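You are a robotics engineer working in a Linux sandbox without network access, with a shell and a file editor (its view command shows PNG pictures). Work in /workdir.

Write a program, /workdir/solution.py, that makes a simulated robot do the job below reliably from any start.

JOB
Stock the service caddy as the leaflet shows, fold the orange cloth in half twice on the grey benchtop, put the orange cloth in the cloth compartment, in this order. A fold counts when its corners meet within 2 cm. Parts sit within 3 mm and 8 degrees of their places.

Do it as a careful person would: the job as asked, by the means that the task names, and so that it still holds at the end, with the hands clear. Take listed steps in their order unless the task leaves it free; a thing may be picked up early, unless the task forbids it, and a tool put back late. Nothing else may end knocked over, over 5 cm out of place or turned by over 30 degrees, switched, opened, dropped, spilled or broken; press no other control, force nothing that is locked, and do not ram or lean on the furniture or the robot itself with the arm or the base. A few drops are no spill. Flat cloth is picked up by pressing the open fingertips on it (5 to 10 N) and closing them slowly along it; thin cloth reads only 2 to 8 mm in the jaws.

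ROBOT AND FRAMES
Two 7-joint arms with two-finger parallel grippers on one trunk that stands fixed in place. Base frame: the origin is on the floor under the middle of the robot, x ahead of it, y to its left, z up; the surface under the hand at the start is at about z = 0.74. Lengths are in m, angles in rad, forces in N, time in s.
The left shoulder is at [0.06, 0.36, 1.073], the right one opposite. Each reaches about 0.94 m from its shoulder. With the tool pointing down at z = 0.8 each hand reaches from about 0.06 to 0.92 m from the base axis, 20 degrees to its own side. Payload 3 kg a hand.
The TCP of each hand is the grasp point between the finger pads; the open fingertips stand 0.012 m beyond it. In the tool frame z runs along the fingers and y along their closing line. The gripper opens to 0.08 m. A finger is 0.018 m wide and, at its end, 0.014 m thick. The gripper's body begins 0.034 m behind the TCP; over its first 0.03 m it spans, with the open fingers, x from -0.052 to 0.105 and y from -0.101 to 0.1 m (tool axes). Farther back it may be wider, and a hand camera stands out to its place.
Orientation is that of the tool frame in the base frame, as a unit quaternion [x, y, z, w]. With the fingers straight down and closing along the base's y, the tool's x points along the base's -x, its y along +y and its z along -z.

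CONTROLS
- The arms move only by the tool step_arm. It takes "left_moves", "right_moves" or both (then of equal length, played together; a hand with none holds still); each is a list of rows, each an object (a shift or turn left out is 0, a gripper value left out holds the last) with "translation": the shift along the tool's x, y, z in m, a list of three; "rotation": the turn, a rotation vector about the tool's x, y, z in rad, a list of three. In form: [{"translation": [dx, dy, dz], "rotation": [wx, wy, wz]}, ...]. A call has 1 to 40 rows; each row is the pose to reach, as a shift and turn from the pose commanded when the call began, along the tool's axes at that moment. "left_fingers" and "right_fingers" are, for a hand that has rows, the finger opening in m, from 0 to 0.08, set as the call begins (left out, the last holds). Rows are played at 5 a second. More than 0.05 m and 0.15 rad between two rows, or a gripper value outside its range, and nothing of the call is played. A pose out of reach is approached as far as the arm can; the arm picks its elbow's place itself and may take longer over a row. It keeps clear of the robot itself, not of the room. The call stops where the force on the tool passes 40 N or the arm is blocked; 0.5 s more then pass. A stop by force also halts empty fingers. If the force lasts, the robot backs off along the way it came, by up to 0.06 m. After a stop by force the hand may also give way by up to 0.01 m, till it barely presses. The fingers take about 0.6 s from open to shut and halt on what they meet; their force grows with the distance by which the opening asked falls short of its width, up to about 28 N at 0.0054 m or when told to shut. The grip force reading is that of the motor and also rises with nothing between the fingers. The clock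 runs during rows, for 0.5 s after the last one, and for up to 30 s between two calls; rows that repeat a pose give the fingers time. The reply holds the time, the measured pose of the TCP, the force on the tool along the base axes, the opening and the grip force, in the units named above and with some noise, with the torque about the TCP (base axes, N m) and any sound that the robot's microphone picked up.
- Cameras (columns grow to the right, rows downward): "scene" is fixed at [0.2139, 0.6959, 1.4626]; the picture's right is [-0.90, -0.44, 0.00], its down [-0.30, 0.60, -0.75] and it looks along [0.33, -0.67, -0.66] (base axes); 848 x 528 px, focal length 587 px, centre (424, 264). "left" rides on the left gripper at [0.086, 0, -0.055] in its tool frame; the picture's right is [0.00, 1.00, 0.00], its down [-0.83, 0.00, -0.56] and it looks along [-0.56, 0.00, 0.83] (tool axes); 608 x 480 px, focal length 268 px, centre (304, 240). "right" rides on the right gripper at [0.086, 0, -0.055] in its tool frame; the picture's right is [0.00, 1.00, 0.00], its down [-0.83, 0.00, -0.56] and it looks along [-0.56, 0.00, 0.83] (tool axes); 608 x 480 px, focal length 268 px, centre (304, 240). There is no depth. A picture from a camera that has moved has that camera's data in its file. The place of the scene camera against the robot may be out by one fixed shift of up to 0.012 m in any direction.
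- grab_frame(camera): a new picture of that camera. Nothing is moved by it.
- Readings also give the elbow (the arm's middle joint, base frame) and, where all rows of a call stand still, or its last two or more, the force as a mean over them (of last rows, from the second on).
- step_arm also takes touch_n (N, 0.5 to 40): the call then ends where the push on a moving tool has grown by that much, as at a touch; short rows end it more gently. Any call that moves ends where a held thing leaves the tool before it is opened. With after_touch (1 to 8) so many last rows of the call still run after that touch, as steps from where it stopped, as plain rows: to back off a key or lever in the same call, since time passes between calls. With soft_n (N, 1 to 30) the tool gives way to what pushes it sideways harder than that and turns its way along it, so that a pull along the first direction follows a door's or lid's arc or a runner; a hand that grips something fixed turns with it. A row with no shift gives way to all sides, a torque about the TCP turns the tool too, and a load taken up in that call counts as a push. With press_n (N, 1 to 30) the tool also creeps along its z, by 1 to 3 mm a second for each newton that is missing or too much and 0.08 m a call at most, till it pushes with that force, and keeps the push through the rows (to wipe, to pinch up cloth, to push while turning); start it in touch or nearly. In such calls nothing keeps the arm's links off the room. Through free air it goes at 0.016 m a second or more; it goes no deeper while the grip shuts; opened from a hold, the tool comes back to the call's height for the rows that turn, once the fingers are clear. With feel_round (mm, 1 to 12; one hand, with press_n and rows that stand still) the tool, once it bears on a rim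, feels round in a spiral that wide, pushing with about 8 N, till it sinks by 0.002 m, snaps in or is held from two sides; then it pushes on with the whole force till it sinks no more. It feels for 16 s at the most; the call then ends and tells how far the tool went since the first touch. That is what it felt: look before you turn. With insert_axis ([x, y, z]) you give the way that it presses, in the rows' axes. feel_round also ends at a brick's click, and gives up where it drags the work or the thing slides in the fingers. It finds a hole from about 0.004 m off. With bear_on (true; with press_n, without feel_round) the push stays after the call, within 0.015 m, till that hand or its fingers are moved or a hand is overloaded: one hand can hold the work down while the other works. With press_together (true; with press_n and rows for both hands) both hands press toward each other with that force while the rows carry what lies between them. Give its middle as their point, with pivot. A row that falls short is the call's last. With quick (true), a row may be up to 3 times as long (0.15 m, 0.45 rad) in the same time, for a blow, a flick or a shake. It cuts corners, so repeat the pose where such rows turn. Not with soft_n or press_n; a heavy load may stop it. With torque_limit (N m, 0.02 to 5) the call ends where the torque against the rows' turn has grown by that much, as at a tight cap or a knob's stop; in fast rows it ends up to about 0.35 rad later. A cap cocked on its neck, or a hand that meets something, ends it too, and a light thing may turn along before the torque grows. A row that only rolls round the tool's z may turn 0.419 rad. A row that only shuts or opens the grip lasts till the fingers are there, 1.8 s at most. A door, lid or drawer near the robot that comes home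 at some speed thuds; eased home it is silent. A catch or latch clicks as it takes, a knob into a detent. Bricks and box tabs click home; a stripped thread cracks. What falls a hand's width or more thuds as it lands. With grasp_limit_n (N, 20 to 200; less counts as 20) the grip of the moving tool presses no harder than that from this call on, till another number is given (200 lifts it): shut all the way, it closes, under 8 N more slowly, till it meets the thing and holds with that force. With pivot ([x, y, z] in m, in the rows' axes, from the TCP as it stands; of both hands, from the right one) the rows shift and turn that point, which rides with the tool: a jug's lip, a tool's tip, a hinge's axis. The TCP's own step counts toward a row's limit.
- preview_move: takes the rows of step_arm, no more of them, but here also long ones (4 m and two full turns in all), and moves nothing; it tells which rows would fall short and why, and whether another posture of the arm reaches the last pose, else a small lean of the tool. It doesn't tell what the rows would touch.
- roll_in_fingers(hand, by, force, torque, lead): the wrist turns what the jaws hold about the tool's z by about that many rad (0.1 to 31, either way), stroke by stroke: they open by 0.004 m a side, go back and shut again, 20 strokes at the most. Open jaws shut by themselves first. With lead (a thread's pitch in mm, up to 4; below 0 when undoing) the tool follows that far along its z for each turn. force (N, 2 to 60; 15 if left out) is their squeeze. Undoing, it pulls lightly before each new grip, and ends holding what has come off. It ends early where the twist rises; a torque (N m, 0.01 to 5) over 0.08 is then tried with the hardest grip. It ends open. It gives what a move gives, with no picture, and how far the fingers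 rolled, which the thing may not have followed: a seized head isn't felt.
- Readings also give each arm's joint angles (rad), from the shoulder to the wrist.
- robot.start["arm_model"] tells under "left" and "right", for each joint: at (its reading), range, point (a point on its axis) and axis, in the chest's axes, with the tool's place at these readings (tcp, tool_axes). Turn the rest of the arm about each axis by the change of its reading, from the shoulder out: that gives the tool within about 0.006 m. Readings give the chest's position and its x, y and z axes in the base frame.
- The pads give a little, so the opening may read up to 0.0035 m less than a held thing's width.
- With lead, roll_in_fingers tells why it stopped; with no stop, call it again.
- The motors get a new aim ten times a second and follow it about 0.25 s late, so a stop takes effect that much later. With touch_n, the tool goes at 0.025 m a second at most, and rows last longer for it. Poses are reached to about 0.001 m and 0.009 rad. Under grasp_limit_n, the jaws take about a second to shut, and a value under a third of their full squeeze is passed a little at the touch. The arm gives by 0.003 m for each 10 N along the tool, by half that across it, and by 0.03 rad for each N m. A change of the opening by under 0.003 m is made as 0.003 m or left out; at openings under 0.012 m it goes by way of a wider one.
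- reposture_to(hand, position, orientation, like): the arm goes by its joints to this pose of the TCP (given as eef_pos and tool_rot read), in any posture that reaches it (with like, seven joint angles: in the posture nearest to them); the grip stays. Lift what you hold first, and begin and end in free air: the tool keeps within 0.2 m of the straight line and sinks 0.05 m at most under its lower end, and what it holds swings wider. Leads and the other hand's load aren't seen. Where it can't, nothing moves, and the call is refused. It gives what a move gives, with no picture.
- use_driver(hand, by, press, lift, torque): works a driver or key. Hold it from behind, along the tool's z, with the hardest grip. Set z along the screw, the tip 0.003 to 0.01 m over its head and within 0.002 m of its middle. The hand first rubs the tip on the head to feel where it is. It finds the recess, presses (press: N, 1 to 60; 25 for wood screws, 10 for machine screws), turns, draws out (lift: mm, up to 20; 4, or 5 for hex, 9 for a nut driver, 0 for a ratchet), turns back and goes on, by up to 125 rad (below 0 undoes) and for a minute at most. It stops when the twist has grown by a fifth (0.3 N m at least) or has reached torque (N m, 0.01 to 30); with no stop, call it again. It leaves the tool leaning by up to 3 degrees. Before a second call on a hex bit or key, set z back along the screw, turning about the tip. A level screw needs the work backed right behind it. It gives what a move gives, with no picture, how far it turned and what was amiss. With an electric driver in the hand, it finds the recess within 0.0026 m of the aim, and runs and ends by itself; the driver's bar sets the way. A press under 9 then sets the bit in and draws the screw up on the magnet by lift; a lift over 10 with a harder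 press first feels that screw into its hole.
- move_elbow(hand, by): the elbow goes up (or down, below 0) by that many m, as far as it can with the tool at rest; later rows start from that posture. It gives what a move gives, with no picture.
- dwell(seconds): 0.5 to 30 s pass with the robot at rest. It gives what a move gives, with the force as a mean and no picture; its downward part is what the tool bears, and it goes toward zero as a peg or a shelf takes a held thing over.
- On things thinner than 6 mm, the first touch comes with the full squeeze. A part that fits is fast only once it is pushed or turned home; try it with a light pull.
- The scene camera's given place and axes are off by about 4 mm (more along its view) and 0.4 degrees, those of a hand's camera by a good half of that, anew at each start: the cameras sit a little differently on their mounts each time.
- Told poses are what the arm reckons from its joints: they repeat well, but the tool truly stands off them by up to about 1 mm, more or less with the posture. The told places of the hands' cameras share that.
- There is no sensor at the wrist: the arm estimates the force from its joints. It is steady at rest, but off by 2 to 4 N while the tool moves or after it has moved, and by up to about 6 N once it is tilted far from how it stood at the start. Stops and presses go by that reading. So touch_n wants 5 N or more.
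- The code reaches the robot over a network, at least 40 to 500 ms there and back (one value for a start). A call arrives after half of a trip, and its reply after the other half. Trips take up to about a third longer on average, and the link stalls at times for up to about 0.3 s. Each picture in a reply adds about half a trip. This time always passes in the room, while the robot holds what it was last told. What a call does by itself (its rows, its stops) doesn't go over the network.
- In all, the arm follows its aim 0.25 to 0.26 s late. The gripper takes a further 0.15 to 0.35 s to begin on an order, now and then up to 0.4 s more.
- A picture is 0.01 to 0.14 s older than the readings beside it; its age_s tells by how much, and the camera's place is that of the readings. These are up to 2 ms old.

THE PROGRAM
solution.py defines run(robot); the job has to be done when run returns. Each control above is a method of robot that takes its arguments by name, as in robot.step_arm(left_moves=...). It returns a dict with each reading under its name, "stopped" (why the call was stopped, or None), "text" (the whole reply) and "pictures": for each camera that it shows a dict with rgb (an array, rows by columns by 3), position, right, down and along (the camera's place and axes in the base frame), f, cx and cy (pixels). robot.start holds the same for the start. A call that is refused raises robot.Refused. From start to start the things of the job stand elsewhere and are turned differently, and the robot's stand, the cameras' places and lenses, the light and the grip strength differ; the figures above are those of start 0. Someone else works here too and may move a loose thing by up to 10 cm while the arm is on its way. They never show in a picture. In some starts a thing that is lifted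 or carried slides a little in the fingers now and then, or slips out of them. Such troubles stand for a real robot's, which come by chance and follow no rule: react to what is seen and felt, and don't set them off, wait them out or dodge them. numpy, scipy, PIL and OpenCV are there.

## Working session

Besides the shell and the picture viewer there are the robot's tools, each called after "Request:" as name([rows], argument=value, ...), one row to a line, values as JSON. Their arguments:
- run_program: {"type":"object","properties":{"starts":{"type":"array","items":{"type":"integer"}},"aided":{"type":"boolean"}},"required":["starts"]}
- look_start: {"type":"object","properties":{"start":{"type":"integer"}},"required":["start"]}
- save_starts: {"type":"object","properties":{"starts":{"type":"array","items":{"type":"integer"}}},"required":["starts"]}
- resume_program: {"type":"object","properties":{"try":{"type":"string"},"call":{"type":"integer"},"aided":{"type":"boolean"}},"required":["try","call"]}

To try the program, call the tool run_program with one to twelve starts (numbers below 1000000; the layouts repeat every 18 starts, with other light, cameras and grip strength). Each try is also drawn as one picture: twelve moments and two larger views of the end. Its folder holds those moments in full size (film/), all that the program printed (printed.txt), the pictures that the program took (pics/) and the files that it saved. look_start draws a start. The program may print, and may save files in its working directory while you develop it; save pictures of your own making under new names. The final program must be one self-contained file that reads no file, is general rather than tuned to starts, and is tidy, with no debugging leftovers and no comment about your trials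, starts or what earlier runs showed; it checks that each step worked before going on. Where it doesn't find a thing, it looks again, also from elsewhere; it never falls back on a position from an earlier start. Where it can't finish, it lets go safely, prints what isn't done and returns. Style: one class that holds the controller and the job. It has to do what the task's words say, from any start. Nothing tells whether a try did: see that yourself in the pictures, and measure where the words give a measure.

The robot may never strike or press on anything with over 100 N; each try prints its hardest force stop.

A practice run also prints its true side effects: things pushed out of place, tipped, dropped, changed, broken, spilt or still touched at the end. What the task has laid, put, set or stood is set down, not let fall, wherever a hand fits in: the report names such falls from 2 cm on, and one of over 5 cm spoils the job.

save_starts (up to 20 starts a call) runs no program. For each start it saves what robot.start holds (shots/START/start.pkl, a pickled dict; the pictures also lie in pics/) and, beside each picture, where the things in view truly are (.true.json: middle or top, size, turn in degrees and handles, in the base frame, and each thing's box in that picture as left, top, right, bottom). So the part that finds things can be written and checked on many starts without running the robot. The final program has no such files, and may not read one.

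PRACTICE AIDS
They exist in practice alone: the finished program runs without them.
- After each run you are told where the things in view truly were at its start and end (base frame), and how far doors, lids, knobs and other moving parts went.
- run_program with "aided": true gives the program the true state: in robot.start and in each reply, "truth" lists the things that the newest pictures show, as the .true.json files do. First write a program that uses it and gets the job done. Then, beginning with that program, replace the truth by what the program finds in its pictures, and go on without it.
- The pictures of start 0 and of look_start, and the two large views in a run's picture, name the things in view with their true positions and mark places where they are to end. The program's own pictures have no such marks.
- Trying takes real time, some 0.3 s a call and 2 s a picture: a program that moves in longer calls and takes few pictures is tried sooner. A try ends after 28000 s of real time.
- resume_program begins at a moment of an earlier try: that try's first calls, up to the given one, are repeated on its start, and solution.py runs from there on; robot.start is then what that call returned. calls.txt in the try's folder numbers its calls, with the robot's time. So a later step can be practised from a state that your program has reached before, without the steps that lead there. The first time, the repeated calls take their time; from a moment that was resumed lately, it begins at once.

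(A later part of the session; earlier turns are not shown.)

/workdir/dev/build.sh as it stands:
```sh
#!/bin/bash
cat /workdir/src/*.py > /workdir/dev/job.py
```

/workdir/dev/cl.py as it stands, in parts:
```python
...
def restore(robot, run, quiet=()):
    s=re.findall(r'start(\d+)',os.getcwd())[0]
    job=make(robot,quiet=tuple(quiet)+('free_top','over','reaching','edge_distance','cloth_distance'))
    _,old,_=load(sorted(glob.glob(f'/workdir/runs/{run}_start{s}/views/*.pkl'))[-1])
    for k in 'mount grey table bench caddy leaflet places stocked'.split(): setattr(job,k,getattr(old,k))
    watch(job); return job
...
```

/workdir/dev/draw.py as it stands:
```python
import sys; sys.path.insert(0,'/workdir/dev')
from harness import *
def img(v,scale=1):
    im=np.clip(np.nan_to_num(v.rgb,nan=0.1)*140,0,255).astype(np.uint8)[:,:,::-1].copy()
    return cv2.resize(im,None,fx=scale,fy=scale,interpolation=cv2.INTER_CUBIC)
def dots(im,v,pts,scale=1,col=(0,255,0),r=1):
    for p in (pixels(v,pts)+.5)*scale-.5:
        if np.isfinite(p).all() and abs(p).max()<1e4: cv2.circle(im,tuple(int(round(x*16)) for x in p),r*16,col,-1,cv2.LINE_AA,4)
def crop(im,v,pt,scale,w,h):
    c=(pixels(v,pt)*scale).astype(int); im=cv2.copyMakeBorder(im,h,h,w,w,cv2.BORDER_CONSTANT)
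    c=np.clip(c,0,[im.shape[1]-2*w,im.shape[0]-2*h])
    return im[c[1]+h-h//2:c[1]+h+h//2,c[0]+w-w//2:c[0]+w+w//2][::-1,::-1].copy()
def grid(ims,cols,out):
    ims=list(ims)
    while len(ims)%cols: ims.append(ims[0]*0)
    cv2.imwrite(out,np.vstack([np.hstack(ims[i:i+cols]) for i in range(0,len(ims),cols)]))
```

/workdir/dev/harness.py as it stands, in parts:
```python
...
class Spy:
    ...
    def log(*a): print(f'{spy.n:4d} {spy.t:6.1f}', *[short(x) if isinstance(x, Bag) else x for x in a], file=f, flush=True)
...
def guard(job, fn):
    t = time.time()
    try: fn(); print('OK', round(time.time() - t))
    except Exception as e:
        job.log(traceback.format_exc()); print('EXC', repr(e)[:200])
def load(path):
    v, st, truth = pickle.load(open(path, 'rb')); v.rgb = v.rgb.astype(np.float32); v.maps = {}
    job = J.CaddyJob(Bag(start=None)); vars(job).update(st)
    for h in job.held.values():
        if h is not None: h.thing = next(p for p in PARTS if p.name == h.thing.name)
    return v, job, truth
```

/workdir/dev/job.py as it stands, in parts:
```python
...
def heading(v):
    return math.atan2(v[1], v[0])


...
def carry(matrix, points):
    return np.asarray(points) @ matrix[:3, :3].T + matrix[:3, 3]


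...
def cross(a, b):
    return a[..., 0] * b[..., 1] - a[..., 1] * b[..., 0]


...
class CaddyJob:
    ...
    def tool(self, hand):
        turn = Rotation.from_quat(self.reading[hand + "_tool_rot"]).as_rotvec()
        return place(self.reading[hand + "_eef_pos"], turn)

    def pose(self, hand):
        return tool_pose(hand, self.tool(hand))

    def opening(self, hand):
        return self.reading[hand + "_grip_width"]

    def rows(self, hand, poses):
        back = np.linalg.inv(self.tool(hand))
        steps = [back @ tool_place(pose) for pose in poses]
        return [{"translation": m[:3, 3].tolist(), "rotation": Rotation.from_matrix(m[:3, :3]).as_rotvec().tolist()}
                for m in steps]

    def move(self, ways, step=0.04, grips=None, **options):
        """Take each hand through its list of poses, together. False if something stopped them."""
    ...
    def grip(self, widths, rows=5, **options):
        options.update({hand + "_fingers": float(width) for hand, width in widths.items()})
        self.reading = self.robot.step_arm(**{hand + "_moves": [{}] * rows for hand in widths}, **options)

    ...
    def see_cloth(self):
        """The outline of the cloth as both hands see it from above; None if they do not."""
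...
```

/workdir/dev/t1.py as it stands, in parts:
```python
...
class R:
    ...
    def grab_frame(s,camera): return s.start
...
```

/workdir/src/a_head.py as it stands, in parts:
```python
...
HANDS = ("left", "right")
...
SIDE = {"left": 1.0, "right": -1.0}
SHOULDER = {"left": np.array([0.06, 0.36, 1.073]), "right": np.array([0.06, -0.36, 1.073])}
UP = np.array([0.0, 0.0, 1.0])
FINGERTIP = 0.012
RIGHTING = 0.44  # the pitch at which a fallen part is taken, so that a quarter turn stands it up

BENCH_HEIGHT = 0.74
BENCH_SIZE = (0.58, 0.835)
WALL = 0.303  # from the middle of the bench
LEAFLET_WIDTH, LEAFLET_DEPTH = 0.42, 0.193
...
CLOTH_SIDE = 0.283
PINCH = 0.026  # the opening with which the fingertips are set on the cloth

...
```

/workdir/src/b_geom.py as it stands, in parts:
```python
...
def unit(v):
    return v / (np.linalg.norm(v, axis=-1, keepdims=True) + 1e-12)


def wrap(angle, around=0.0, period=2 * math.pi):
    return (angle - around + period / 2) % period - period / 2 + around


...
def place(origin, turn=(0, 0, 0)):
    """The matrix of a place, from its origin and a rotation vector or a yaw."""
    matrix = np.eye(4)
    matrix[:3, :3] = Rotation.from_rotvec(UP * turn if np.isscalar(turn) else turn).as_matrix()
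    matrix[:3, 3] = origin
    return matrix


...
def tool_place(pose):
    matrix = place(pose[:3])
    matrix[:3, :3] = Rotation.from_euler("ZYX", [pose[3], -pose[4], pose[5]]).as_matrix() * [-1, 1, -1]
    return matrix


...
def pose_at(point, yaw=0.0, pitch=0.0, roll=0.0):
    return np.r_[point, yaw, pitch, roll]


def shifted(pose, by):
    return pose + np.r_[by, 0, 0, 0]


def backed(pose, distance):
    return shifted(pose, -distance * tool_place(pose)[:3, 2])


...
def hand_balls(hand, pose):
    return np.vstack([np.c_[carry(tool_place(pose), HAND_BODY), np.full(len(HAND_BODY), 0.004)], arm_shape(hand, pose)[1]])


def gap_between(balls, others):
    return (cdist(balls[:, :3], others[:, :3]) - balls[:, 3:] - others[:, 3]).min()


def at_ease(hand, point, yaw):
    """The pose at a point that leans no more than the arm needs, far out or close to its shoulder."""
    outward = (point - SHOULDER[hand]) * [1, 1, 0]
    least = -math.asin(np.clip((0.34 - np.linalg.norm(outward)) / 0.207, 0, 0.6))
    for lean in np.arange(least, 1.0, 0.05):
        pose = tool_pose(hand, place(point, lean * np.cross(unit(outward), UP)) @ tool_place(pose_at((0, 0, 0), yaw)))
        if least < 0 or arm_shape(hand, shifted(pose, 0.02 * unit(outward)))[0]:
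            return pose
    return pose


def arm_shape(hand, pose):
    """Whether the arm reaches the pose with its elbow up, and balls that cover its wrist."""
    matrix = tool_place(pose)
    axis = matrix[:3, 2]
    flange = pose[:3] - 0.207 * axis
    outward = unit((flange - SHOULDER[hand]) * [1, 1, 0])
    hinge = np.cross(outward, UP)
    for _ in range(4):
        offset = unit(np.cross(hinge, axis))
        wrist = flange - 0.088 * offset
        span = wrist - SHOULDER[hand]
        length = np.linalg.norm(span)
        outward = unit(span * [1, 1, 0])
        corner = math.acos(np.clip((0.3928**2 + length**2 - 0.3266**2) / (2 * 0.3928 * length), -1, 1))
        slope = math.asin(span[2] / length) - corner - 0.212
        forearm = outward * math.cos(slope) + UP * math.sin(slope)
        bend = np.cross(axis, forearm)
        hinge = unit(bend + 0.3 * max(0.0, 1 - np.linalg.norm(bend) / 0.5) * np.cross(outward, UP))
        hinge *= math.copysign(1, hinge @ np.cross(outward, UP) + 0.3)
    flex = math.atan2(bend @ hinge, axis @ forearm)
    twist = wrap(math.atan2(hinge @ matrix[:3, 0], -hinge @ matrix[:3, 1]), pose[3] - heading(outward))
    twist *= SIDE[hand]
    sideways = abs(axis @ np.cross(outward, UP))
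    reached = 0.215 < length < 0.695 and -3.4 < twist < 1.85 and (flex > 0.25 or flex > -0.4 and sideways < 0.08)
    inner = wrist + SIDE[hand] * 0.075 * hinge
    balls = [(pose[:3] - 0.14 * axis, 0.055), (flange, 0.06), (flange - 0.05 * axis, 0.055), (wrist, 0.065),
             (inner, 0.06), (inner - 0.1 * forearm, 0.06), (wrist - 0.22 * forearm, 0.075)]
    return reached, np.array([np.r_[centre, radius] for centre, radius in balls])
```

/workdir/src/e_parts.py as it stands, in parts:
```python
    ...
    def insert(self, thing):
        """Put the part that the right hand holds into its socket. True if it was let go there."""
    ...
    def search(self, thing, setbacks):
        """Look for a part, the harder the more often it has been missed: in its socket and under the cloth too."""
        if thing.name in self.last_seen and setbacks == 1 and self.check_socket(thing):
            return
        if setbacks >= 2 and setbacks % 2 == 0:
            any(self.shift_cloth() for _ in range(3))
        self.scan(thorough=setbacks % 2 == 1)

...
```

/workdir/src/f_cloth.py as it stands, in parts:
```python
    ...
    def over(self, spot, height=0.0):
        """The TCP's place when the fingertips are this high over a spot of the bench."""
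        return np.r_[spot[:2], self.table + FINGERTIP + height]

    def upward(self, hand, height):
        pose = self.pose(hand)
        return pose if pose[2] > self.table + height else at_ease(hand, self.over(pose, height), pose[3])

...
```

View /tmp/a.png

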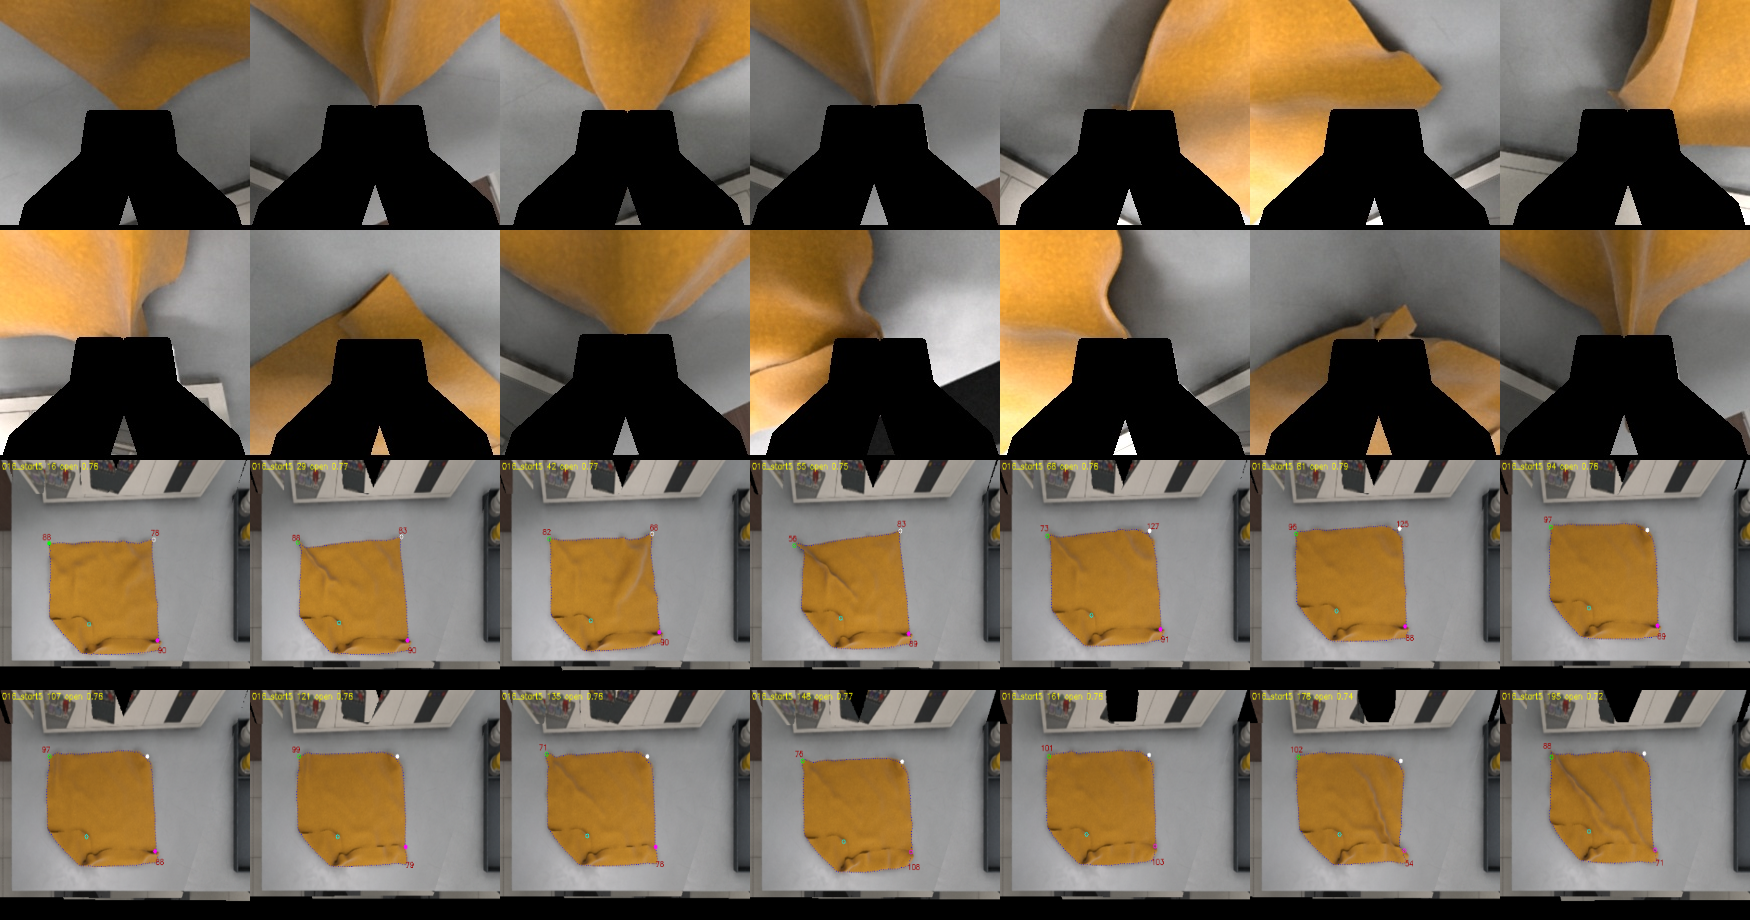

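```bash
cd /workdir
python - <<'EOF'
import json,glob
for s in range(18):
    d=json.load(open(glob.glob(f'shots/{s}/pics/*scene.true.json')[0])); d=d if isinstance(d,list) else d.get('things',d)
    t={x['name']:x for x in d}
    b=t['grey benchtop']['top']; l=t['service caddy leaflet']['centre']
    print(s,'near %.3f'%(b[0]-.29),'foot %.3f'%(l[0]-.0765),'ly %.2f'%l[1],'y %.2f..%.2f'%(b[1]-.278+.1,b[1]+.4175), t['grey benchtop'].get('yaw'), t['service caddy leaflet'].get('yaw'), t['orange cloth']['lies_open'])
EOF
grep -h -B1 -A1 "robot's body" runs/015*/log.txt | cut -c1-330 | head; grep -h "SHORT\|out of reach" runs/015_start1/log.txt | cut -c1-330 | head -5
```

```text
0 near 0.352 foot 0.724 ly -0.01 y -0.25..0.34 -90.0 -92.0 0.22
1 near 0.403 foot 0.802 ly -0.04 y -0.25..0.34 -90.0 -91.0 0.24
2 near 0.253 foot 0.576 ly -0.07 y -0.30..0.29 -90.0 -91.0 0.23
3 near 0.303 foot 0.701 ly -0.06 y -0.30..0.29 -90.0 -92.0 0.24
4 near 0.253 foot 0.652 ly -0.08 y -0.30..0.29 -90.0 -91.0 0.25
5 near 0.253 foot 0.621 ly 0.00 y -0.30..0.29 -90.0 -88.0 0.21
6 near 0.353 foot 0.751 ly -0.07 y -0.30..0.29 -90.0 -89.0 0.22
7 near 0.302 foot 0.665 ly -0.02 y -0.25..0.34 -90.0 -89.0 0.23
8 near 0.303 foot 0.645 ly -0.07 y -0.30..0.29 -90.0 -91.0 0.29
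9 near 0.352 foot 0.759 ly -0.02 y -0.30..0.29 -90.0 -90.0 0.23
10 near 0.253 foot 0.659 ly -0.14 y -0.35..0.24 -90.0 -89.0 0.21
11 near 0.253 foot 0.659 ly -0.07 y -0.35..0.24 -90.0 -90.0 0.23
12 near 0.253 foot 0.659 ly -0.19 y -0.40..0.19 -90.0 -91.0 0.24
13 near 0.403 foot 0.806 ly 0.00 y -0.25..0.34 -90.0 -89.0 0.32
14 near 0.253 foot 0.620 ly -0.09 y -0.35..0.24 -90.0 -88.0 0.21
15 near 0.253 foot 0.645 ly -0.01 y -0.25..0.34 -90.0 -91.0 0.24
16 near 0.403 foot 0.780 ly -0.02 y -0.25..0.34 -90.0 -88.0 0.26
17 near 0.403 foot 0.804 ly -0.03 y -0.25..0.34 -90.0 -90.0 0.31
 258  503.4   . 19r l[0.5921, 0.0751, 0.9586] w0.026 F[-1.3, 1.8, 0.2] r[0.6596, -0.0762, 0.9554] w0.0264 F[-0.4, -0.7, 1.6] {'right_fingers': 0.026, 'left_fingers': 0.026}  ['left hand out of reach, approa:row 12 (row 12: the arm would meet the other arm; short by 0.014 m and 0.07 rad)', 'right hand out of reach, appro:row 12 (
 264  512.7   . 19r l[0.5947, 0.0787, 0.9608] w0.026 F[0.7, 1.8, -1.1] r[0.6584, -0.0767, 0.9593] w0.0264 F[0.3, -0.3, 0.4] {'right_fingers': 0.026, 'left_fingers': 0.026}  ['left hand out of reach, approa:row 11 (row 11: the arm would meet the other arm; short by 0.006 m and 0.017 rad)']
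 270  521.6   . 19r l[0.593, 0.0838, 0.9615] w0.026 F[-0.3, 2.3, 0.6] r[0.6576, -0.0769, 0.9585] w0.0264 F[-0.2, -0.1, 0.9] {'right_fingers': 0.026, 'left_fingers': 0.026}  ['left hand out of reach, approa:row 11 (row 11: the arm would meet the other arm; short by 0.008 m and 0.035 rad)']
 283  546.1   . 30r l[0.6306, 0.171, 0.9515] w0.0046 F[-2.1, -3.0, 2.4] r[0.6154, 0.043, 0.9591] w0.0018 F[-0.2, 4.1, 0.2]   ['left hand out of reach, approa:row 14 (row 14: the arm would meet the other arm; short by 0.013 m and 0.017 rad)']
```

```bash
cd /workdir && python - <<'EOF'
import re
s=open('src/b_geom.py').read()
a=s.index('def at_ease'); b=s.index('def arm_shape')
s=s[:a]+'''def leaned(pose, turn):
    """The pose, turned about its TCP by a rotation vector."""
    matrix = place(pose[:3], turn)[:3, :3] @ tool_place(pose)[:3, :3]
    yaw, pitch, roll = Rotation.from_matrix(matrix * [-1, 1, -1]).as_euler("ZYX")
    return pose_at(pose[:3], wrap(yaw, pose[3]), -pitch, roll)


def at_ease(hand, pose):
    """The pose, leaned no more than the arm needs far out or close to its shoulder."""
    outward = unit((pose[:3] - SHOULDER[hand]) * [1, 1, 0])
    for lean in sorted(np.arange(-14, 20) * 0.05, key=abs):
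        eased = leaned(pose, lean * np.cross(outward, UP))
        flange = backed(eased, 0.207)[:3] - SHOULDER[hand]
        if math.hypot(*flange[:2]) > 0.33 and arm_shape(hand, shifted(eased, 0.02 * outward))[0]:
            return eased
    return pose


def kept_apart(poses):
    """The hands' poses at ease, and leaned away from each other till there is room between them."""
    if len(poses) == 1:
        return {hand: at_ease(hand, pose) for hand, pose in poses.items()}
    axis = np.cross(UP, unit((poses["left"] - poses["right"])[:3]))
    for lean in np.arange(0, 0.75, 0.05):
        apart = {hand: at_ease(hand, leaned(pose, SIDE[hand] * lean * axis)) for hand, pose in poses.items()}
        if gap_between(*[hand_balls(*pair) for pair in apart.items()]) > ELBOW_ROOM:
            break
    return apart


'''+s[b:]
open('src/b_geom.py','w').write(s)
s=open('src/a_head.py').read()
s=s.replace('PINCH = 0.026','PINCH = 0.04').replace('''WALL = 0.303''','''WALL = 0.303''').replace('''FINGERTIP = 0.012
''','''FINGERTIP = 0.012
ELBOW_ROOM = 0.03  # the least gap between the two arms
''')
open('src/a_head.py','w').write(s)
s=open('src/f_cloth.py').read()
s=s.replace("at_ease(hand, self.over(pose, height), pose[3])","at_ease(hand, pose_at(self.over(pose, height), pose[3]))")
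open('src/f_cloth.py','w').write(s)
EOF
sh dev/build.sh
cat > solution.py <<'EOF'
import sys
sys.path.insert(0, '/workdir/dev')
from cl import *
def run(robot):
    job = restore(robot,'015',quiet=('lead','pinch_poses','take_cloth')); job.spy.cap=1200
    def go():
        first=True
        for cen in ((.48,0,.93),(.33,0,.8)):
          for phi in (math.pi/2,0.8,2.3,0.1):
            for yl,yr in ((0,0),(-1.57,1.57),(-.8,.8),(.8,-.8),(-1.57,0)):
              for lean in (0,.3):
                u=np.array([math.cos(phi),math.sin(phi),0]); ax=np.cross(UP,u)
                ds=np.r_[np.arange(.36,.05,-.01)]
                P={h:[leaned(pose_at(np.array(cen)+SIDE[h]*u*d/2,y+(phi-math.pi/2)*.5),SIDE[h]*lean*ax) for d in ds] for h,y in zip(HANDS,(yl,yr))}
                r=robot.preview_move(left_moves=job.rows('left',P['left']),right_moves=job.rows('right',P['right']))
                t=r['text']
                if first: job.log(t[:900]); first=False
                m=re.findall(r'row (\d+): ([^;]*);',t)
                if m:
                    k=min(int(a) for a,b in m)-1; why=[b for a,b in m if int(a)==k+1][0]
                    job.log('#',cen,'%.1f'%phi,yl,yr,lean,'d %.2f gap %.3f'%(ds[k],gap_between(hand_balls('left',P['left'][k]),hand_balls('right',P['right'][k]))),why[-18:])
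                else: job.log('#',cen,phi,yl,yr,lean,t[:100])
    guard(job, go)
EOF
```

```text
(no output)
```

Request:
resume_program(try="015_start5", call=204, aided=true)

```text
start 5: the program ran to its end; ended at 426 s after 80 calls; force stops 0; side effects: none; picture: runs/017_start5/film.png
truly, at the start (base frame, m): white cleaner bottle middle [0.373, 0.054, 0.776], turned 152.0 degrees; black battery pack middle [0.698, 0.254, 0.769], turned 89.0 degrees; green screw tube middle [0.532, 0.179, 0.769], turned 71.0 degrees; brown oil bottle middle [0.423, 0.228, 0.77], turned -49.0 degrees; yellow grease pot middle [0.301, 0.086, 0.76], turned -54.0 degrees; purple fuse box middle [0.304, 0.007, 0.76], turned -100.0 degrees; blue servo tester middle [0.498, 0.258, 0.767], turned 123.0 degrees; red horn box middle [0.452, 0.111, 0.761], turned -155.0 degrees; orange cloth middle [0.389, -0.144, 0.761], its own corners [[0.489, -0.13, 0.741], [0.423, -0.193, 0.741], [0.333, -0.155, 0.743], [0.438, -0.104, 0.76]], 21% lying open; grey benchtop top [0.543, -0.125, 0.74], turned -90.0 degrees; cloth compartment top [0.396, -0.403, 0.744], turned -90.0 degrees; service caddy leaflet middle [0.698, 0.0, 0.873], turned -88.0 degrees; service caddy middle [0.455, -0.403, 0.752], turned -90.0 degrees
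truly, at the end (base frame, m): white cleaner bottle middle [0.583, -0.333, 0.78], turned -149.0 degrees; black battery pack middle [0.583, -0.379, 0.773], turned 90.0 degrees; green screw tube middle [0.583, -0.427, 0.773], turned 132.0 degrees; brown oil bottle middle [0.583, -0.474, 0.774], turned 6.0 degrees; yellow grease pot middle [0.521, -0.333, 0.764], turned -46.0 degrees; purple fuse box middle [0.521, -0.379, 0.764], turned -90.0 degrees; blue servo tester middle [0.522, -0.427, 0.771], turned 90.0 degrees; red horn box middle [0.521, -0.474, 0.765], turned -90.0 degrees; orange cloth middle [0.372, 0.043, 0.744], its own corners [[0.507, 0.192, 0.741], [0.331, 0.088, 0.757], [0.287, -0.091, 0.742], [0.508, -0.084, 0.744]], 76% lying open; grey benchtop top [0.543, -0.125, 0.74], turned -90.0 degrees; cloth compartment top [0.396, -0.403, 0.744], turned -90.0 degrees; service caddy leaflet middle [0.698, 0.0, 0.873], turned -88.0 degrees; service caddy middle [0.455, -0.403, 0.752], turned -90.0 degrees
OK 71
```

```bash
cd /workdir && head -c 900 runs/017_start5/log.txt; echo; grep '#' runs/017_start5/log.txt | cut -c15-100 | awk '{$1="";$2="";$3=""; printf "%s | ", $0; if (NR%4==0) print ""}'
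```

```text
   0  413.1 every row is in reach
   0  413.1 # (0.48, 0, 0.93) 1.5707963267948966 0 0 0 every row is in reach
   0  413.1 # (0.48, 0, 0.93) 1.5707963267948966 0 0 0.3 every row is in reach
   0  413.1 # (0.48, 0, 0.93) 1.5707963267948966 -1.57 1.57 0 every row is in reach
   0  413.1 # (0.48, 0, 0.93) 1.5707963267948966 -1.57 1.57 0.3 every row is in reach
   0  413.1 # (0.48, 0, 0.93) 1.5707963267948966 -0.8 0.8 0 every row is in reach
   0  413.1 # (0.48, 0, 0.93) 1.5707963267948966 -0.8 0.8 0.3 every row is in reach
   0  413.1 # (0.48, 0, 0.93) 1.5707963267948966 0.8 -0.8 0 every row is in reach
   0  413.1 # (0.48, 0, 0.93) 1.5707963267948966 0.8 -0.8 0.3 every row is in reach
   0  413.1 # (0.48, 0, 0.93) 1.5707963267948966 -1.57 0 0 every row is in reach
   0  413.1 # (0.48, 0, 0.93) 1.5707963267948966 -1.57 0 0.3 every row is in reach
   0  413.1 # (0.48, 0, 0.93) 0.8 0 0 0 ever
   1.5707963267948966 0 0 0 every row is in reach |    1.5707963267948966 0 0 0.3 every row is in reach |    1.5707963267948966 -1.57 1.57 0 every row is in reach |    1.5707963267948966 -1.57 1.57 0.3 every row is in reach | 
   1.5707963267948966 -0.8 0.8 0 every row is in reach |    1.5707963267948966 -0.8 0.8 0.3 every row is in reach |    1.5707963267948966 0.8 -0.8 0 every row is in reach |    1.5707963267948966 0.8 -0.8 0.3 every row is in reach | 
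   1.5707963267948966 -1.57 0 0 every row is in reach |    1.5707963267948966 -1.57 0 0.3 every row is in reach |    0.8 0 0 0 every row is in reach |    0.8 0 0 0.3 every row is in reach | 
   0.8 -1.57 1.57 0 every row is in reach |    0.8 -1.57 1.57 0.3 every row is in reach |    0.8 -0.8 0.8 0 d 0.10 gap -0.043 meet the other arm |    0.8 -0.8 0.8 0.3 every row is in reach | 
   0.8 0.8 -0.8 0 every row is in reach |    0.8 0.8 -0.8 0.3 every row is in reach |    0.8 -1.57 0 0 every row is in reach |    0.8 -1.57 0 0.3 every row is in reach | 
   2.3 0 0 0 every row is in reach |    2.3 0 0 0.3 every row is in reach |    2.3 -1.57 1.57 0 every row is in reach |    2.3 -1.57 1.57 0.3 every row is in reach | 
   2.3 -0.8 0.8 0 every row is in reach |    2.3 -0.8 0.8 0.3 every row is in reach |    2.3 0.8 -0.8 0 every row is in reach |    2.3 0.8 -0.8 0.3 every row is in reach | 
   2.3 -1.57 0 0 every row is in reach |    2.3 -1.57 0 0.3 every row is in reach |    0.1 0 0 0 every row is in reach |    0.1 0 0 0.3 every row is in reach | 
   0.1 -1.57 1.57 0 every row is in reach |    0.1 -1.57 1.57 0.3 every row is in reach |    0.1 -0.8 0.8 0 every row is in reach |    0.1 -0.8 0.8 0.3 every row is in reach | 
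   0.1 0.8 -0.8 0 every row is in reach |    0.1 0.8 -0.8 0.3 every row is in reach |    0.1 -1.57 0 0 every row is in reach |    0.1 -1.57 0 0.3 every row is in reach | 
   1.5707963267948966 0 0 0 every row is in reach |    1.5707963267948966 0 0 0.3 every row is in reach |    1.5707963267948966 -1.57 1.57 0 every row is in reach |    1.5707963267948966 -1.57 1.57 0.3 every row is in reach | 
   1.5707963267948966 -0.8 0.8 0 every row is in reach |    1.5707963267948966 -0.8 0.8 0.3 every row is in reach |    1.5707963267948966 0.8 -0.8 0 every row is in reach |    1.5707963267948966 0.8 -0.8 0.3 every row is in reach | 
   1.5707963267948966 -1.57 0 0 every row is in reach |    1.5707963267948966 -1.57 0 0.3 every row is in reach |    0.8 0 0 0 every row is in reach |    0.8 0 0 0.3 every row is in reach | 
   0.8 -1.57 1.57 0 every row is in reach |    0.8 -1.57 1.57 0.3 every row is in reach |    0.8 -0.8 0.8 0 every row is in reach |    0.8 -0.8 0.8 0.3 every row is in reach | 
   0.8 0.8 -0.8 0 every row is in reach |    0.8 0.8 -0.8 0.3 every row is in reach |    0.8 -1.57 0 0 every row is in reach |    0.8 -1.57 0 0.3 every row is in reach | 
   2.3 0 0 0 d 0.36 gap 0.133 t the robot's body |    2.3 0 0 0.3 d 0.36 gap 0.195 t the robot's body |    2.3 -1.57 1.57 0 d 0.36 gap 0.158 t the robot's body |    2.3 -1.57 1.57 0.3 d 0.36 gap 0.250 t the robot's body | 
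   2.3 -0.8 0.8 0 d 0.36 gap 0.158 t the robot's body |    2.3 -0.8 0.8 0.3 d 0.36 gap 0.237 t the robot's body |    2.3 0.8 -0.8 0 d 0.36 gap 0.148 s at the shoulder) |    2.3 0.8 -0.8 0.3 d 0.36 gap 0.193 s at the shoulder) | 
   2.3 -1.57 0 0 d 0.36 gap 0.158 t the robot's body |    2.3 -1.57 0 0.3 d 0.36 gap 0.234 t the robot's body |    0.1 0 0 0 every row is in reach |    0.1 0 0 0.3 every row is in reach | 
   0.1 -1.57 1.57 0 every row is in reach |    0.1 -1.57 1.57 0.3 every row is in reach |    0.1 -0.8 0.8 0 every row is in reach |    0.1 -0.8 0.8 0.3 every row is in reach | 
   0.1 0.8 -0.8 0 every row is in reach |    0.1 0.8 -0.8 0.3 d 0.11 gap -0.006 t the robot's body |    0.1 -1.57 0 0 every row is in reach |    0.1 -1.57 0 0.3 every row is in reach | 
```

```bash
cd /workdir && python - <<'EOF'
import sys,re,glob; sys.path.insert(0,'dev')
from harness import *
out=[]
for f in sorted(glob.glob('runs/015*/log.txt')):
    L=open(f).read().split('\n')
    for i,l in enumerate(L):
        if ' PLAN ' in l and 'whole' in l:
            m=L[i+1]; p=next((x for x in L[i:] if ' pinch {' in x),None)
            if not p or ' l[' not in m or ' r[' not in m: continue
            P={h:np.array(eval(re.search(h+r':(\[[^\]]*\])',p).group(1))) for h in HANDS}
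            pos={h:np.array(eval(re.search(' '+h[0]+r'(\[[^\]]*\])',m).group(1))) for h in HANDS}
            bad='other arm' in m or 'STOP' in m
            g=gap_between(*[hand_balls(h,P[h]) for h in HANDS])
            up=gap_between(*[hand_balls(h,pose_at(pos[h],P[h][3])) for h in HANDS])
            why=(re.search('STOP (.{0,40})',m) or re.search('(other arm)',m) or re.search('(.?)',m)).group(1)
            out.append((bad,round(g,3),round(up,3),round(pos['left'][2],2),why))
for o in sorted(set(out)):
    if o[0] or o[1]<.05: print(o)
EOF
```

```text
(False, np.float64(0.011), np.float64(-0.033), np.float64(0.78), ' ')
(False, np.float64(0.011), np.float64(-0.029), np.float64(0.78), ' ')
(False, np.float64(0.012), np.float64(-0.002), np.float64(0.78), ' ')
(False, np.float64(0.012), np.float64(0.013), np.float64(0.78), ' ')
(False, np.float64(0.013), np.float64(-0.07), np.float64(0.78), ' ')
(False, np.float64(0.013), np.float64(-0.012), np.float64(0.78), ' ')
(False, np.float64(0.013), np.float64(-0.006), np.float64(0.78), ' ')
(False, np.float64(0.015), np.float64(-0.068), np.float64(0.78), ' ')
(False, np.float64(0.016), np.float64(-0.007), np.float64(0.78), ' ')
(False, np.float64(0.017), np.float64(-0.082), np.float64(0.78), ' ')
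(False, np.float64(0.018), np.float64(-0.031), np.float64(0.78), ' ')
(False, np.float64(0.019), np.float64(-0.025), np.float64(0.78), ' ')
(False, np.float64(0.019), np.float64(0.019), np.float64(0.78), ' ')
(False, np.float64(0.02), np.float64(-0.08), np.float64(0.78), ' ')
(False, np.float64(0.02), np.float64(-0.007), np.float64(0.78), ' ')
(False, np.float64(0.02), np.float64(-0.005), np.float64(0.78), ' ')
(False, np.float64(0.021), np.float64(0.006), np.float64(0.78), ' ')
(False, np.float64(0.021), np.float64(0.007), np.float64(0.78), ' ')
(False, np.float64(0.022), np.float64(-0.048), np.float64(0.78), ' ')
(False, np.float64(0.022), np.float64(-0.006), np.float64(0.78), ' ')
(False, np.float64(0.022), np.float64(0.006), np.float64(0.78), ' ')
(False, np.float64(0.023), np.float64(-0.058), np.float64(0.78), ' ')
(False, np.float64(0.026), np.float64(-0.005), np.float64(0.78), ' ')
(False, np.float64(0.026), np.float64(0.029), np.float64(0.78), ' ')
(False, np.float64(0.027), np.float64(0.027), np.float64(0.78), ' ')
(False, np.float64(0.029), np.float64(0.03), np.float64(0.78), ' ')
(False, np.float64(0.032), np.float64(0.032), np.float64(0.78), ' ')
(False, np.float64(0.034), np.float64(0.034), np.float64(0.78), ' ')
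(False, np.float64(0.041), np.float64(-0.054), np.float64(0.78), ' ')
(False, np.float64(0.043), np.float64(0.042), np.float64(0.78), ' ')
(False, np.float64(0.046), np.float64(0.045), np.float64(0.78), ' ')
(False, np.float64(0.046), np.float64(0.046), np.float64(0.78), ' ')
(True, np.float64(0.01), np.float64(-0.001), np.float64(0.96), 'other arm')
(True, np.float64(0.011), np.float64(0.004), np.float64(0.96), 'other arm')
(True, np.float64(0.012), np.float64(0.003), np.float64(0.96), 'other arm')
(True, np.float64(0.012), np.float64(0.005), np.float64(0.96), 'other arm')
(True, np.float64(0.012), np.float64(0.006), np.float64(0.96), 'other arm')
(True, np.float64(0.013), np.float64(-0.029), np.float64(0.94), 'passed its limit at 58 N (the readings a')
(True, np.float64(0.013), np.float64(-0.001), np.float64(0.96), 'other arm')
(True, np.float64(0.013), np.float64(0.003), np.float64(0.96), 'other arm')
(True, np.float64(0.014), np.float64(-0.006), np.float64(0.96), 'passed its limit at 54 N (the readings a')
(True, np.float64(0.02), np.float64(-0.002), np.float64(0.96), 'passed its limit at 48 N (the readings a')
(True, np.float64(0.021), np.float64(0.002), np.float64(0.96), 'the arm was blocked (arm near the other ')
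(True, np.float64(0.021), np.float64(0.003), np.float64(0.96), 'the arm was blocked (arm near the other ')
(True, np.float64(0.021), np.float64(0.004), np.float64(0.96), 'the arm was blocked (arm near the other ')
(True, np.float64(0.021), np.float64(0.018), np.float64(0.98), 'other arm')
(True, np.float64(0.023), np.float64(-0.081), np.float64(0.93), 'passed its limit at 40 N (the readings a')
(True, np.float64(0.029), np.float64(-0.083), np.float64(0.93), 'other arm')
(True, np.float64(0.029), np.float64(-0.033), np.float64(0.9), 'other arm')
(True, np.float64(0.03), np.float64(-0.086), np.float64(0.95), 'other arm')
(True, np.float64(0.03), np.float64(-0.031), np.float64(0.89), 'other arm')
(True, np.float64(0.03), np.float64(-0.031), np.float64(0.9), 'other arm')
(True, np.float64(0.03), np.float64(-0.028), np.float64(0.9), 'other arm')
(True, np.float64(0.03), np.float64(-0.027), np.float64(0.89), 'other arm')
(True, np.float64(0.031), np.float64(-0.029), np.float64(0.89), 'other arm')
(True, np.float64(0.031), np.float64(-0.029), np.float64(0.9), 'other arm')
(True, np.float64(0.031), np.float64(-0.027), np.float64(0.9), 'other arm')
(True, np.float64(0.031), np.float64(-0.025), np.float64(0.93), 'the arm was blocked (arm near the other ')
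(True, np.float64(0.047), np.float64(0.046), np.float64(0.89), "the arm was blocked (arm near the robot'")
(True, np.float64(0.071), np.float64(-0.049), np.float64(0.88), 'other arm')
```

```bash
cd /workdir
cat > dev/x1.py <<'EOF'
from cl import *
def hpic(job,hand):
    v=job.robot.grab_frame(camera=hand)['pictures'][hand]['rgb']
    cv2.imwrite(f'cloth/h{job.spy.n:04d}.jpg',v[170:400,180:430,::-1])
def fold_test(job, styles, sign, dist, idx):
    """styles: hand -> (kind, release); sign -1 folds toward the robot"""
    ring=job.see_cloth(); T=job.T; u=np.array([sign,0.]); poses={}; goals={}; want={}
    for hand,(kind,rel) in styles.items():
        tc=np.array(T['own_corners'][idx[hand]][:2]); v=np.array([0,-SIDE[hand]])
        a,b,yaw,dy=dict(S1=(.017,.017,heading(u+v),1),S2=(.017,.017,heading(u+v),0),S3=(.012,.012,math.pi/2,0),S3b=(.005,.012,math.pi/2,0),S3c=(.018,.012,math.pi/2,0),S4=(.01,.025,0,0))[kind]
        yaw=wrap(yaw,-SIDE[hand]*.6,math.pi)
        poses[hand]=pose_at(job.over(tc+a*u+b*v),yaw); want[hand]=tc+dist*u
        y2=yaw+(wrap(heading(v-u)-yaw+SIDE[hand]*0*.1,SIDE[hand]*(-.1 if SIDE[hand]*yaw>0 else .1),math.pi) if dy else 0)
        goals[hand]=at_ease(hand,pose_at(job.over(want[hand]-a*u+b*v,.006),y2))
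    job.move({h:[shifted(p,[0,SIDE[h]*.05,.15]),shifted(p,UP*.02)] for h,p in poses.items()},grips={h:.04 for h in poses})
    for h,p in poses.items():
        job.move({h:[shifted(p,UP*.003)]},step=.005,touch_n=10); job.grip({h:.04},3,press_n=7); job.grip({h:0},2,press_n=7)
        job.move({h:[shifted(p,[0,-SIDE[h]*.006,.006])]},step=.005); hpic(job,h)
        job.log('#',h,styles[h],'w',job.opening(h),'tip in tool',carry(np.linalg.inv(job.tool(h)),job.spy.truth['orange cloth']['own_corners'][idx[h]]).round(3))
    share=(1-np.cos(np.linspace(0,math.pi,21)[1:]))/2
    job.move({h:[shifted(job.pose(h)+t*(g-job.pose(h)),UP*.8*dist*math.sqrt(t*(1-t))+[0,-SIDE[h]*.006*min(1,5*(1-t)),0]) for t in share] for h,g in goals.items()},.025)
    for h in poses:
        hpic(job,h); job.log('#',h,'w',job.opening(h),'held tip - want',(np.array(job.spy.truth['orange cloth']['own_corners'][idx[h]])-np.r_[want[h],.74]).round(3))
    for h,(kind,rel) in styles.items():
        p=job.pose(h)
        if rel=='open': job.grip({h:.04},4)
        if rel=='sweep': job.grip({h:.02},3); job.move({h:[shifted(p,np.r_[.03*u,0])]},step=.008)
        job.move({h:[shifted(job.pose(h),UP*.04)]},step=.015); hpic(job,h)
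    job.move({h:[shifted(job.pose(h),[0,SIDE[h]*.05,.1])] for h in poses})
    job.see_cloth()
    for h in poses: job.log('#',h,styles[h],'END tip - want',(np.array(job.T['own_corners'][idx[h]])-np.r_[want[h],.74]).round(3))
EOF
cat > dev/hs.py <<'EOF'
import sys; sys.path.insert(0,'/workdir/dev')
from draw import *
import glob
r=sys.argv[1]; n=int(sys.argv[2])
fs=sorted(glob.glob(f'/workdir/runs/{r}/cloth/*.png')+glob.glob(f'/workdir/runs/{r}/cloth/*.jpg'),key=lambda p:p[-8:-4])
ims=[cv2.imread(p) for p in fs]
ims=[cv2.resize(i[30:300,20:340] if i.shape[1]==400 else i,(220,190),interpolation=cv2.INTER_AREA) for i in ims]
grid(ims,n,'/tmp/a.png')
EOF
cat > solution.py <<'EOF'
import sys
sys.path.insert(0, '/workdir/dev')
from x1 import *
def run(robot):
    job = restore(robot,'015',quiet=('lead','pinch_poses','take_cloth')); job.spy.cap=1200
    idx=dict(left=0,right=3)
    def go():
        fold_test(job,dict(left=('S3','open'),right=('S1','open')),-1,.17,idx)
        fold_test(job,dict(left=('S3','sweep'),right=('S2','open')),1,.2,idx)
        fold_test(job,dict(left=('S3b','sweep'),right=('S4','open')),-1,.17,idx)
    guard(job, go)
EOF
```

```text
(no output)
```

Request:
resume_program(try="015_start5", call=204, aided=true)

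```text
start 5: the program ran to its end; ended at 537 s after 83 calls; force stops 0; side effects: none; picture: runs/018_start5/film.png
truly, at the start (base frame, m): white cleaner bottle middle [0.373, 0.054, 0.776], turned 152.0 degrees; black battery pack middle [0.698, 0.254, 0.769], turned 89.0 degrees; green screw tube middle [0.532, 0.179, 0.769], turned 71.0 degrees; brown oil bottle middle [0.423, 0.228, 0.77], turned -49.0 degrees; yellow grease pot middle [0.301, 0.086, 0.76], turned -54.0 degrees; purple fuse box middle [0.304, 0.007, 0.76], turned -100.0 degrees; blue servo tester middle [0.498, 0.258, 0.767], turned 123.0 degrees; red horn box middle [0.452, 0.111, 0.761], turned -155.0 degrees; orange cloth middle [0.389, -0.144, 0.761], its own corners [[0.489, -0.13, 0.741], [0.423, -0.193, 0.741], [0.333, -0.155, 0.743], [0.438, -0.104, 0.76]], 21% lying open; grey benchtop top [0.543, -0.125, 0.74], turned -90.0 degrees; cloth compartment top [0.396, -0.403, 0.744], turned -90.0 degrees; service caddy leaflet middle [0.698, 0.0, 0.873], turned -88.0 degrees; service caddy middle [0.455, -0.403, 0.752], turned -90.0 degrees
truly, at the end (base frame, m): white cleaner bottle middle [0.583, -0.333, 0.78], turned -149.0 degrees; black battery pack middle [0.583, -0.379, 0.773], turned 90.0 degrees; green screw tube middle [0.583, -0.427, 0.773], turned 132.0 degrees; brown oil bottle middle [0.583, -0.474, 0.774], turned 6.0 degrees; yellow grease pot middle [0.521, -0.333, 0.764], turned -46.0 degrees; purple fuse box middle [0.521, -0.379, 0.764], turned -90.0 degrees; blue servo tester middle [0.522, -0.427, 0.771], turned 90.0 degrees; red horn box middle [0.521, -0.474, 0.765], turned -90.0 degrees; orange cloth middle [0.364, 0.012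, 0.746], its own corners [[0.381, 0.165, 0.758], [0.388, 0.048, 0.753], [0.339, -0.126, 0.746], [0.38, -0.116, 0.762]], 28% lying open; grey benchtop top [0.543, -0.125, 0.74], turned -90.0 degrees; cloth compartment top [0.396, -0.403, 0.744], turned -90.0 degrees; service caddy leaflet middle [0.714, -0.004, 0.873], turned -92.0 degrees; service caddy middle [0.455, -0.403, 0.752], turned -90.0 degrees
OK 352
```

```bash
cd /workdir && grep '#\|STOP' runs/018_start5/log.txt | cut -c13-200; python dev/hs.py 018_start5 8
```

```text
# left ('S3', 'open') w 0.0018 tip in tool [0.01  0.    0.013]
# right ('S1', 'open') w 0.0018 tip in tool [-0.012 -0.    -0.003]
# left w 0.0018 held tip - want [ 0.012 -0.003  0.005]
# right w 0.0018 held tip - want [0.025 0.025 0.022]
# left ('S3', 'open') END tip - want [ 0.001 -0.003  0.018]
# right ('S1', 'open') END tip - want [ 0.014 -0.004  0.012]
# left ('S3', 'sweep') w 0.0023 tip in tool [ 0.011 -0.001 -0.003]
# right ('S2', 'open') w 0.0018 tip in tool [ 0.016 -0.    -0.006]
# left w 0.0023 held tip - want [-0.012  0.     0.021]
# right w 0.0018 held tip - want [-0.029  0.007  0.024]
# left ('S3', 'sweep') END tip - want [-0.015  0.001  0.019]
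# right ('S2', 'open') END tip - want [-0.035  0.002  0.026]
# left ('S3b', 'sweep') w 0.0028 tip in tool [ 0.012  0.    -0.   ]
# right ('S4', 'open') w 0.0021 tip in tool [-0.034 -0.042 -0.004]
# left w 0.0028 held tip - want [ 0.004 -0.003  0.018]
# right w 0.0023 held tip - want [ 0.036 -0.016  0.02 ]
# left ('S3b', 'sweep') END tip - want [ 0.028 -0.025  0.018]
# right ('S4', 'open') END tip - want [ 0.033 -0.03   0.022]
```

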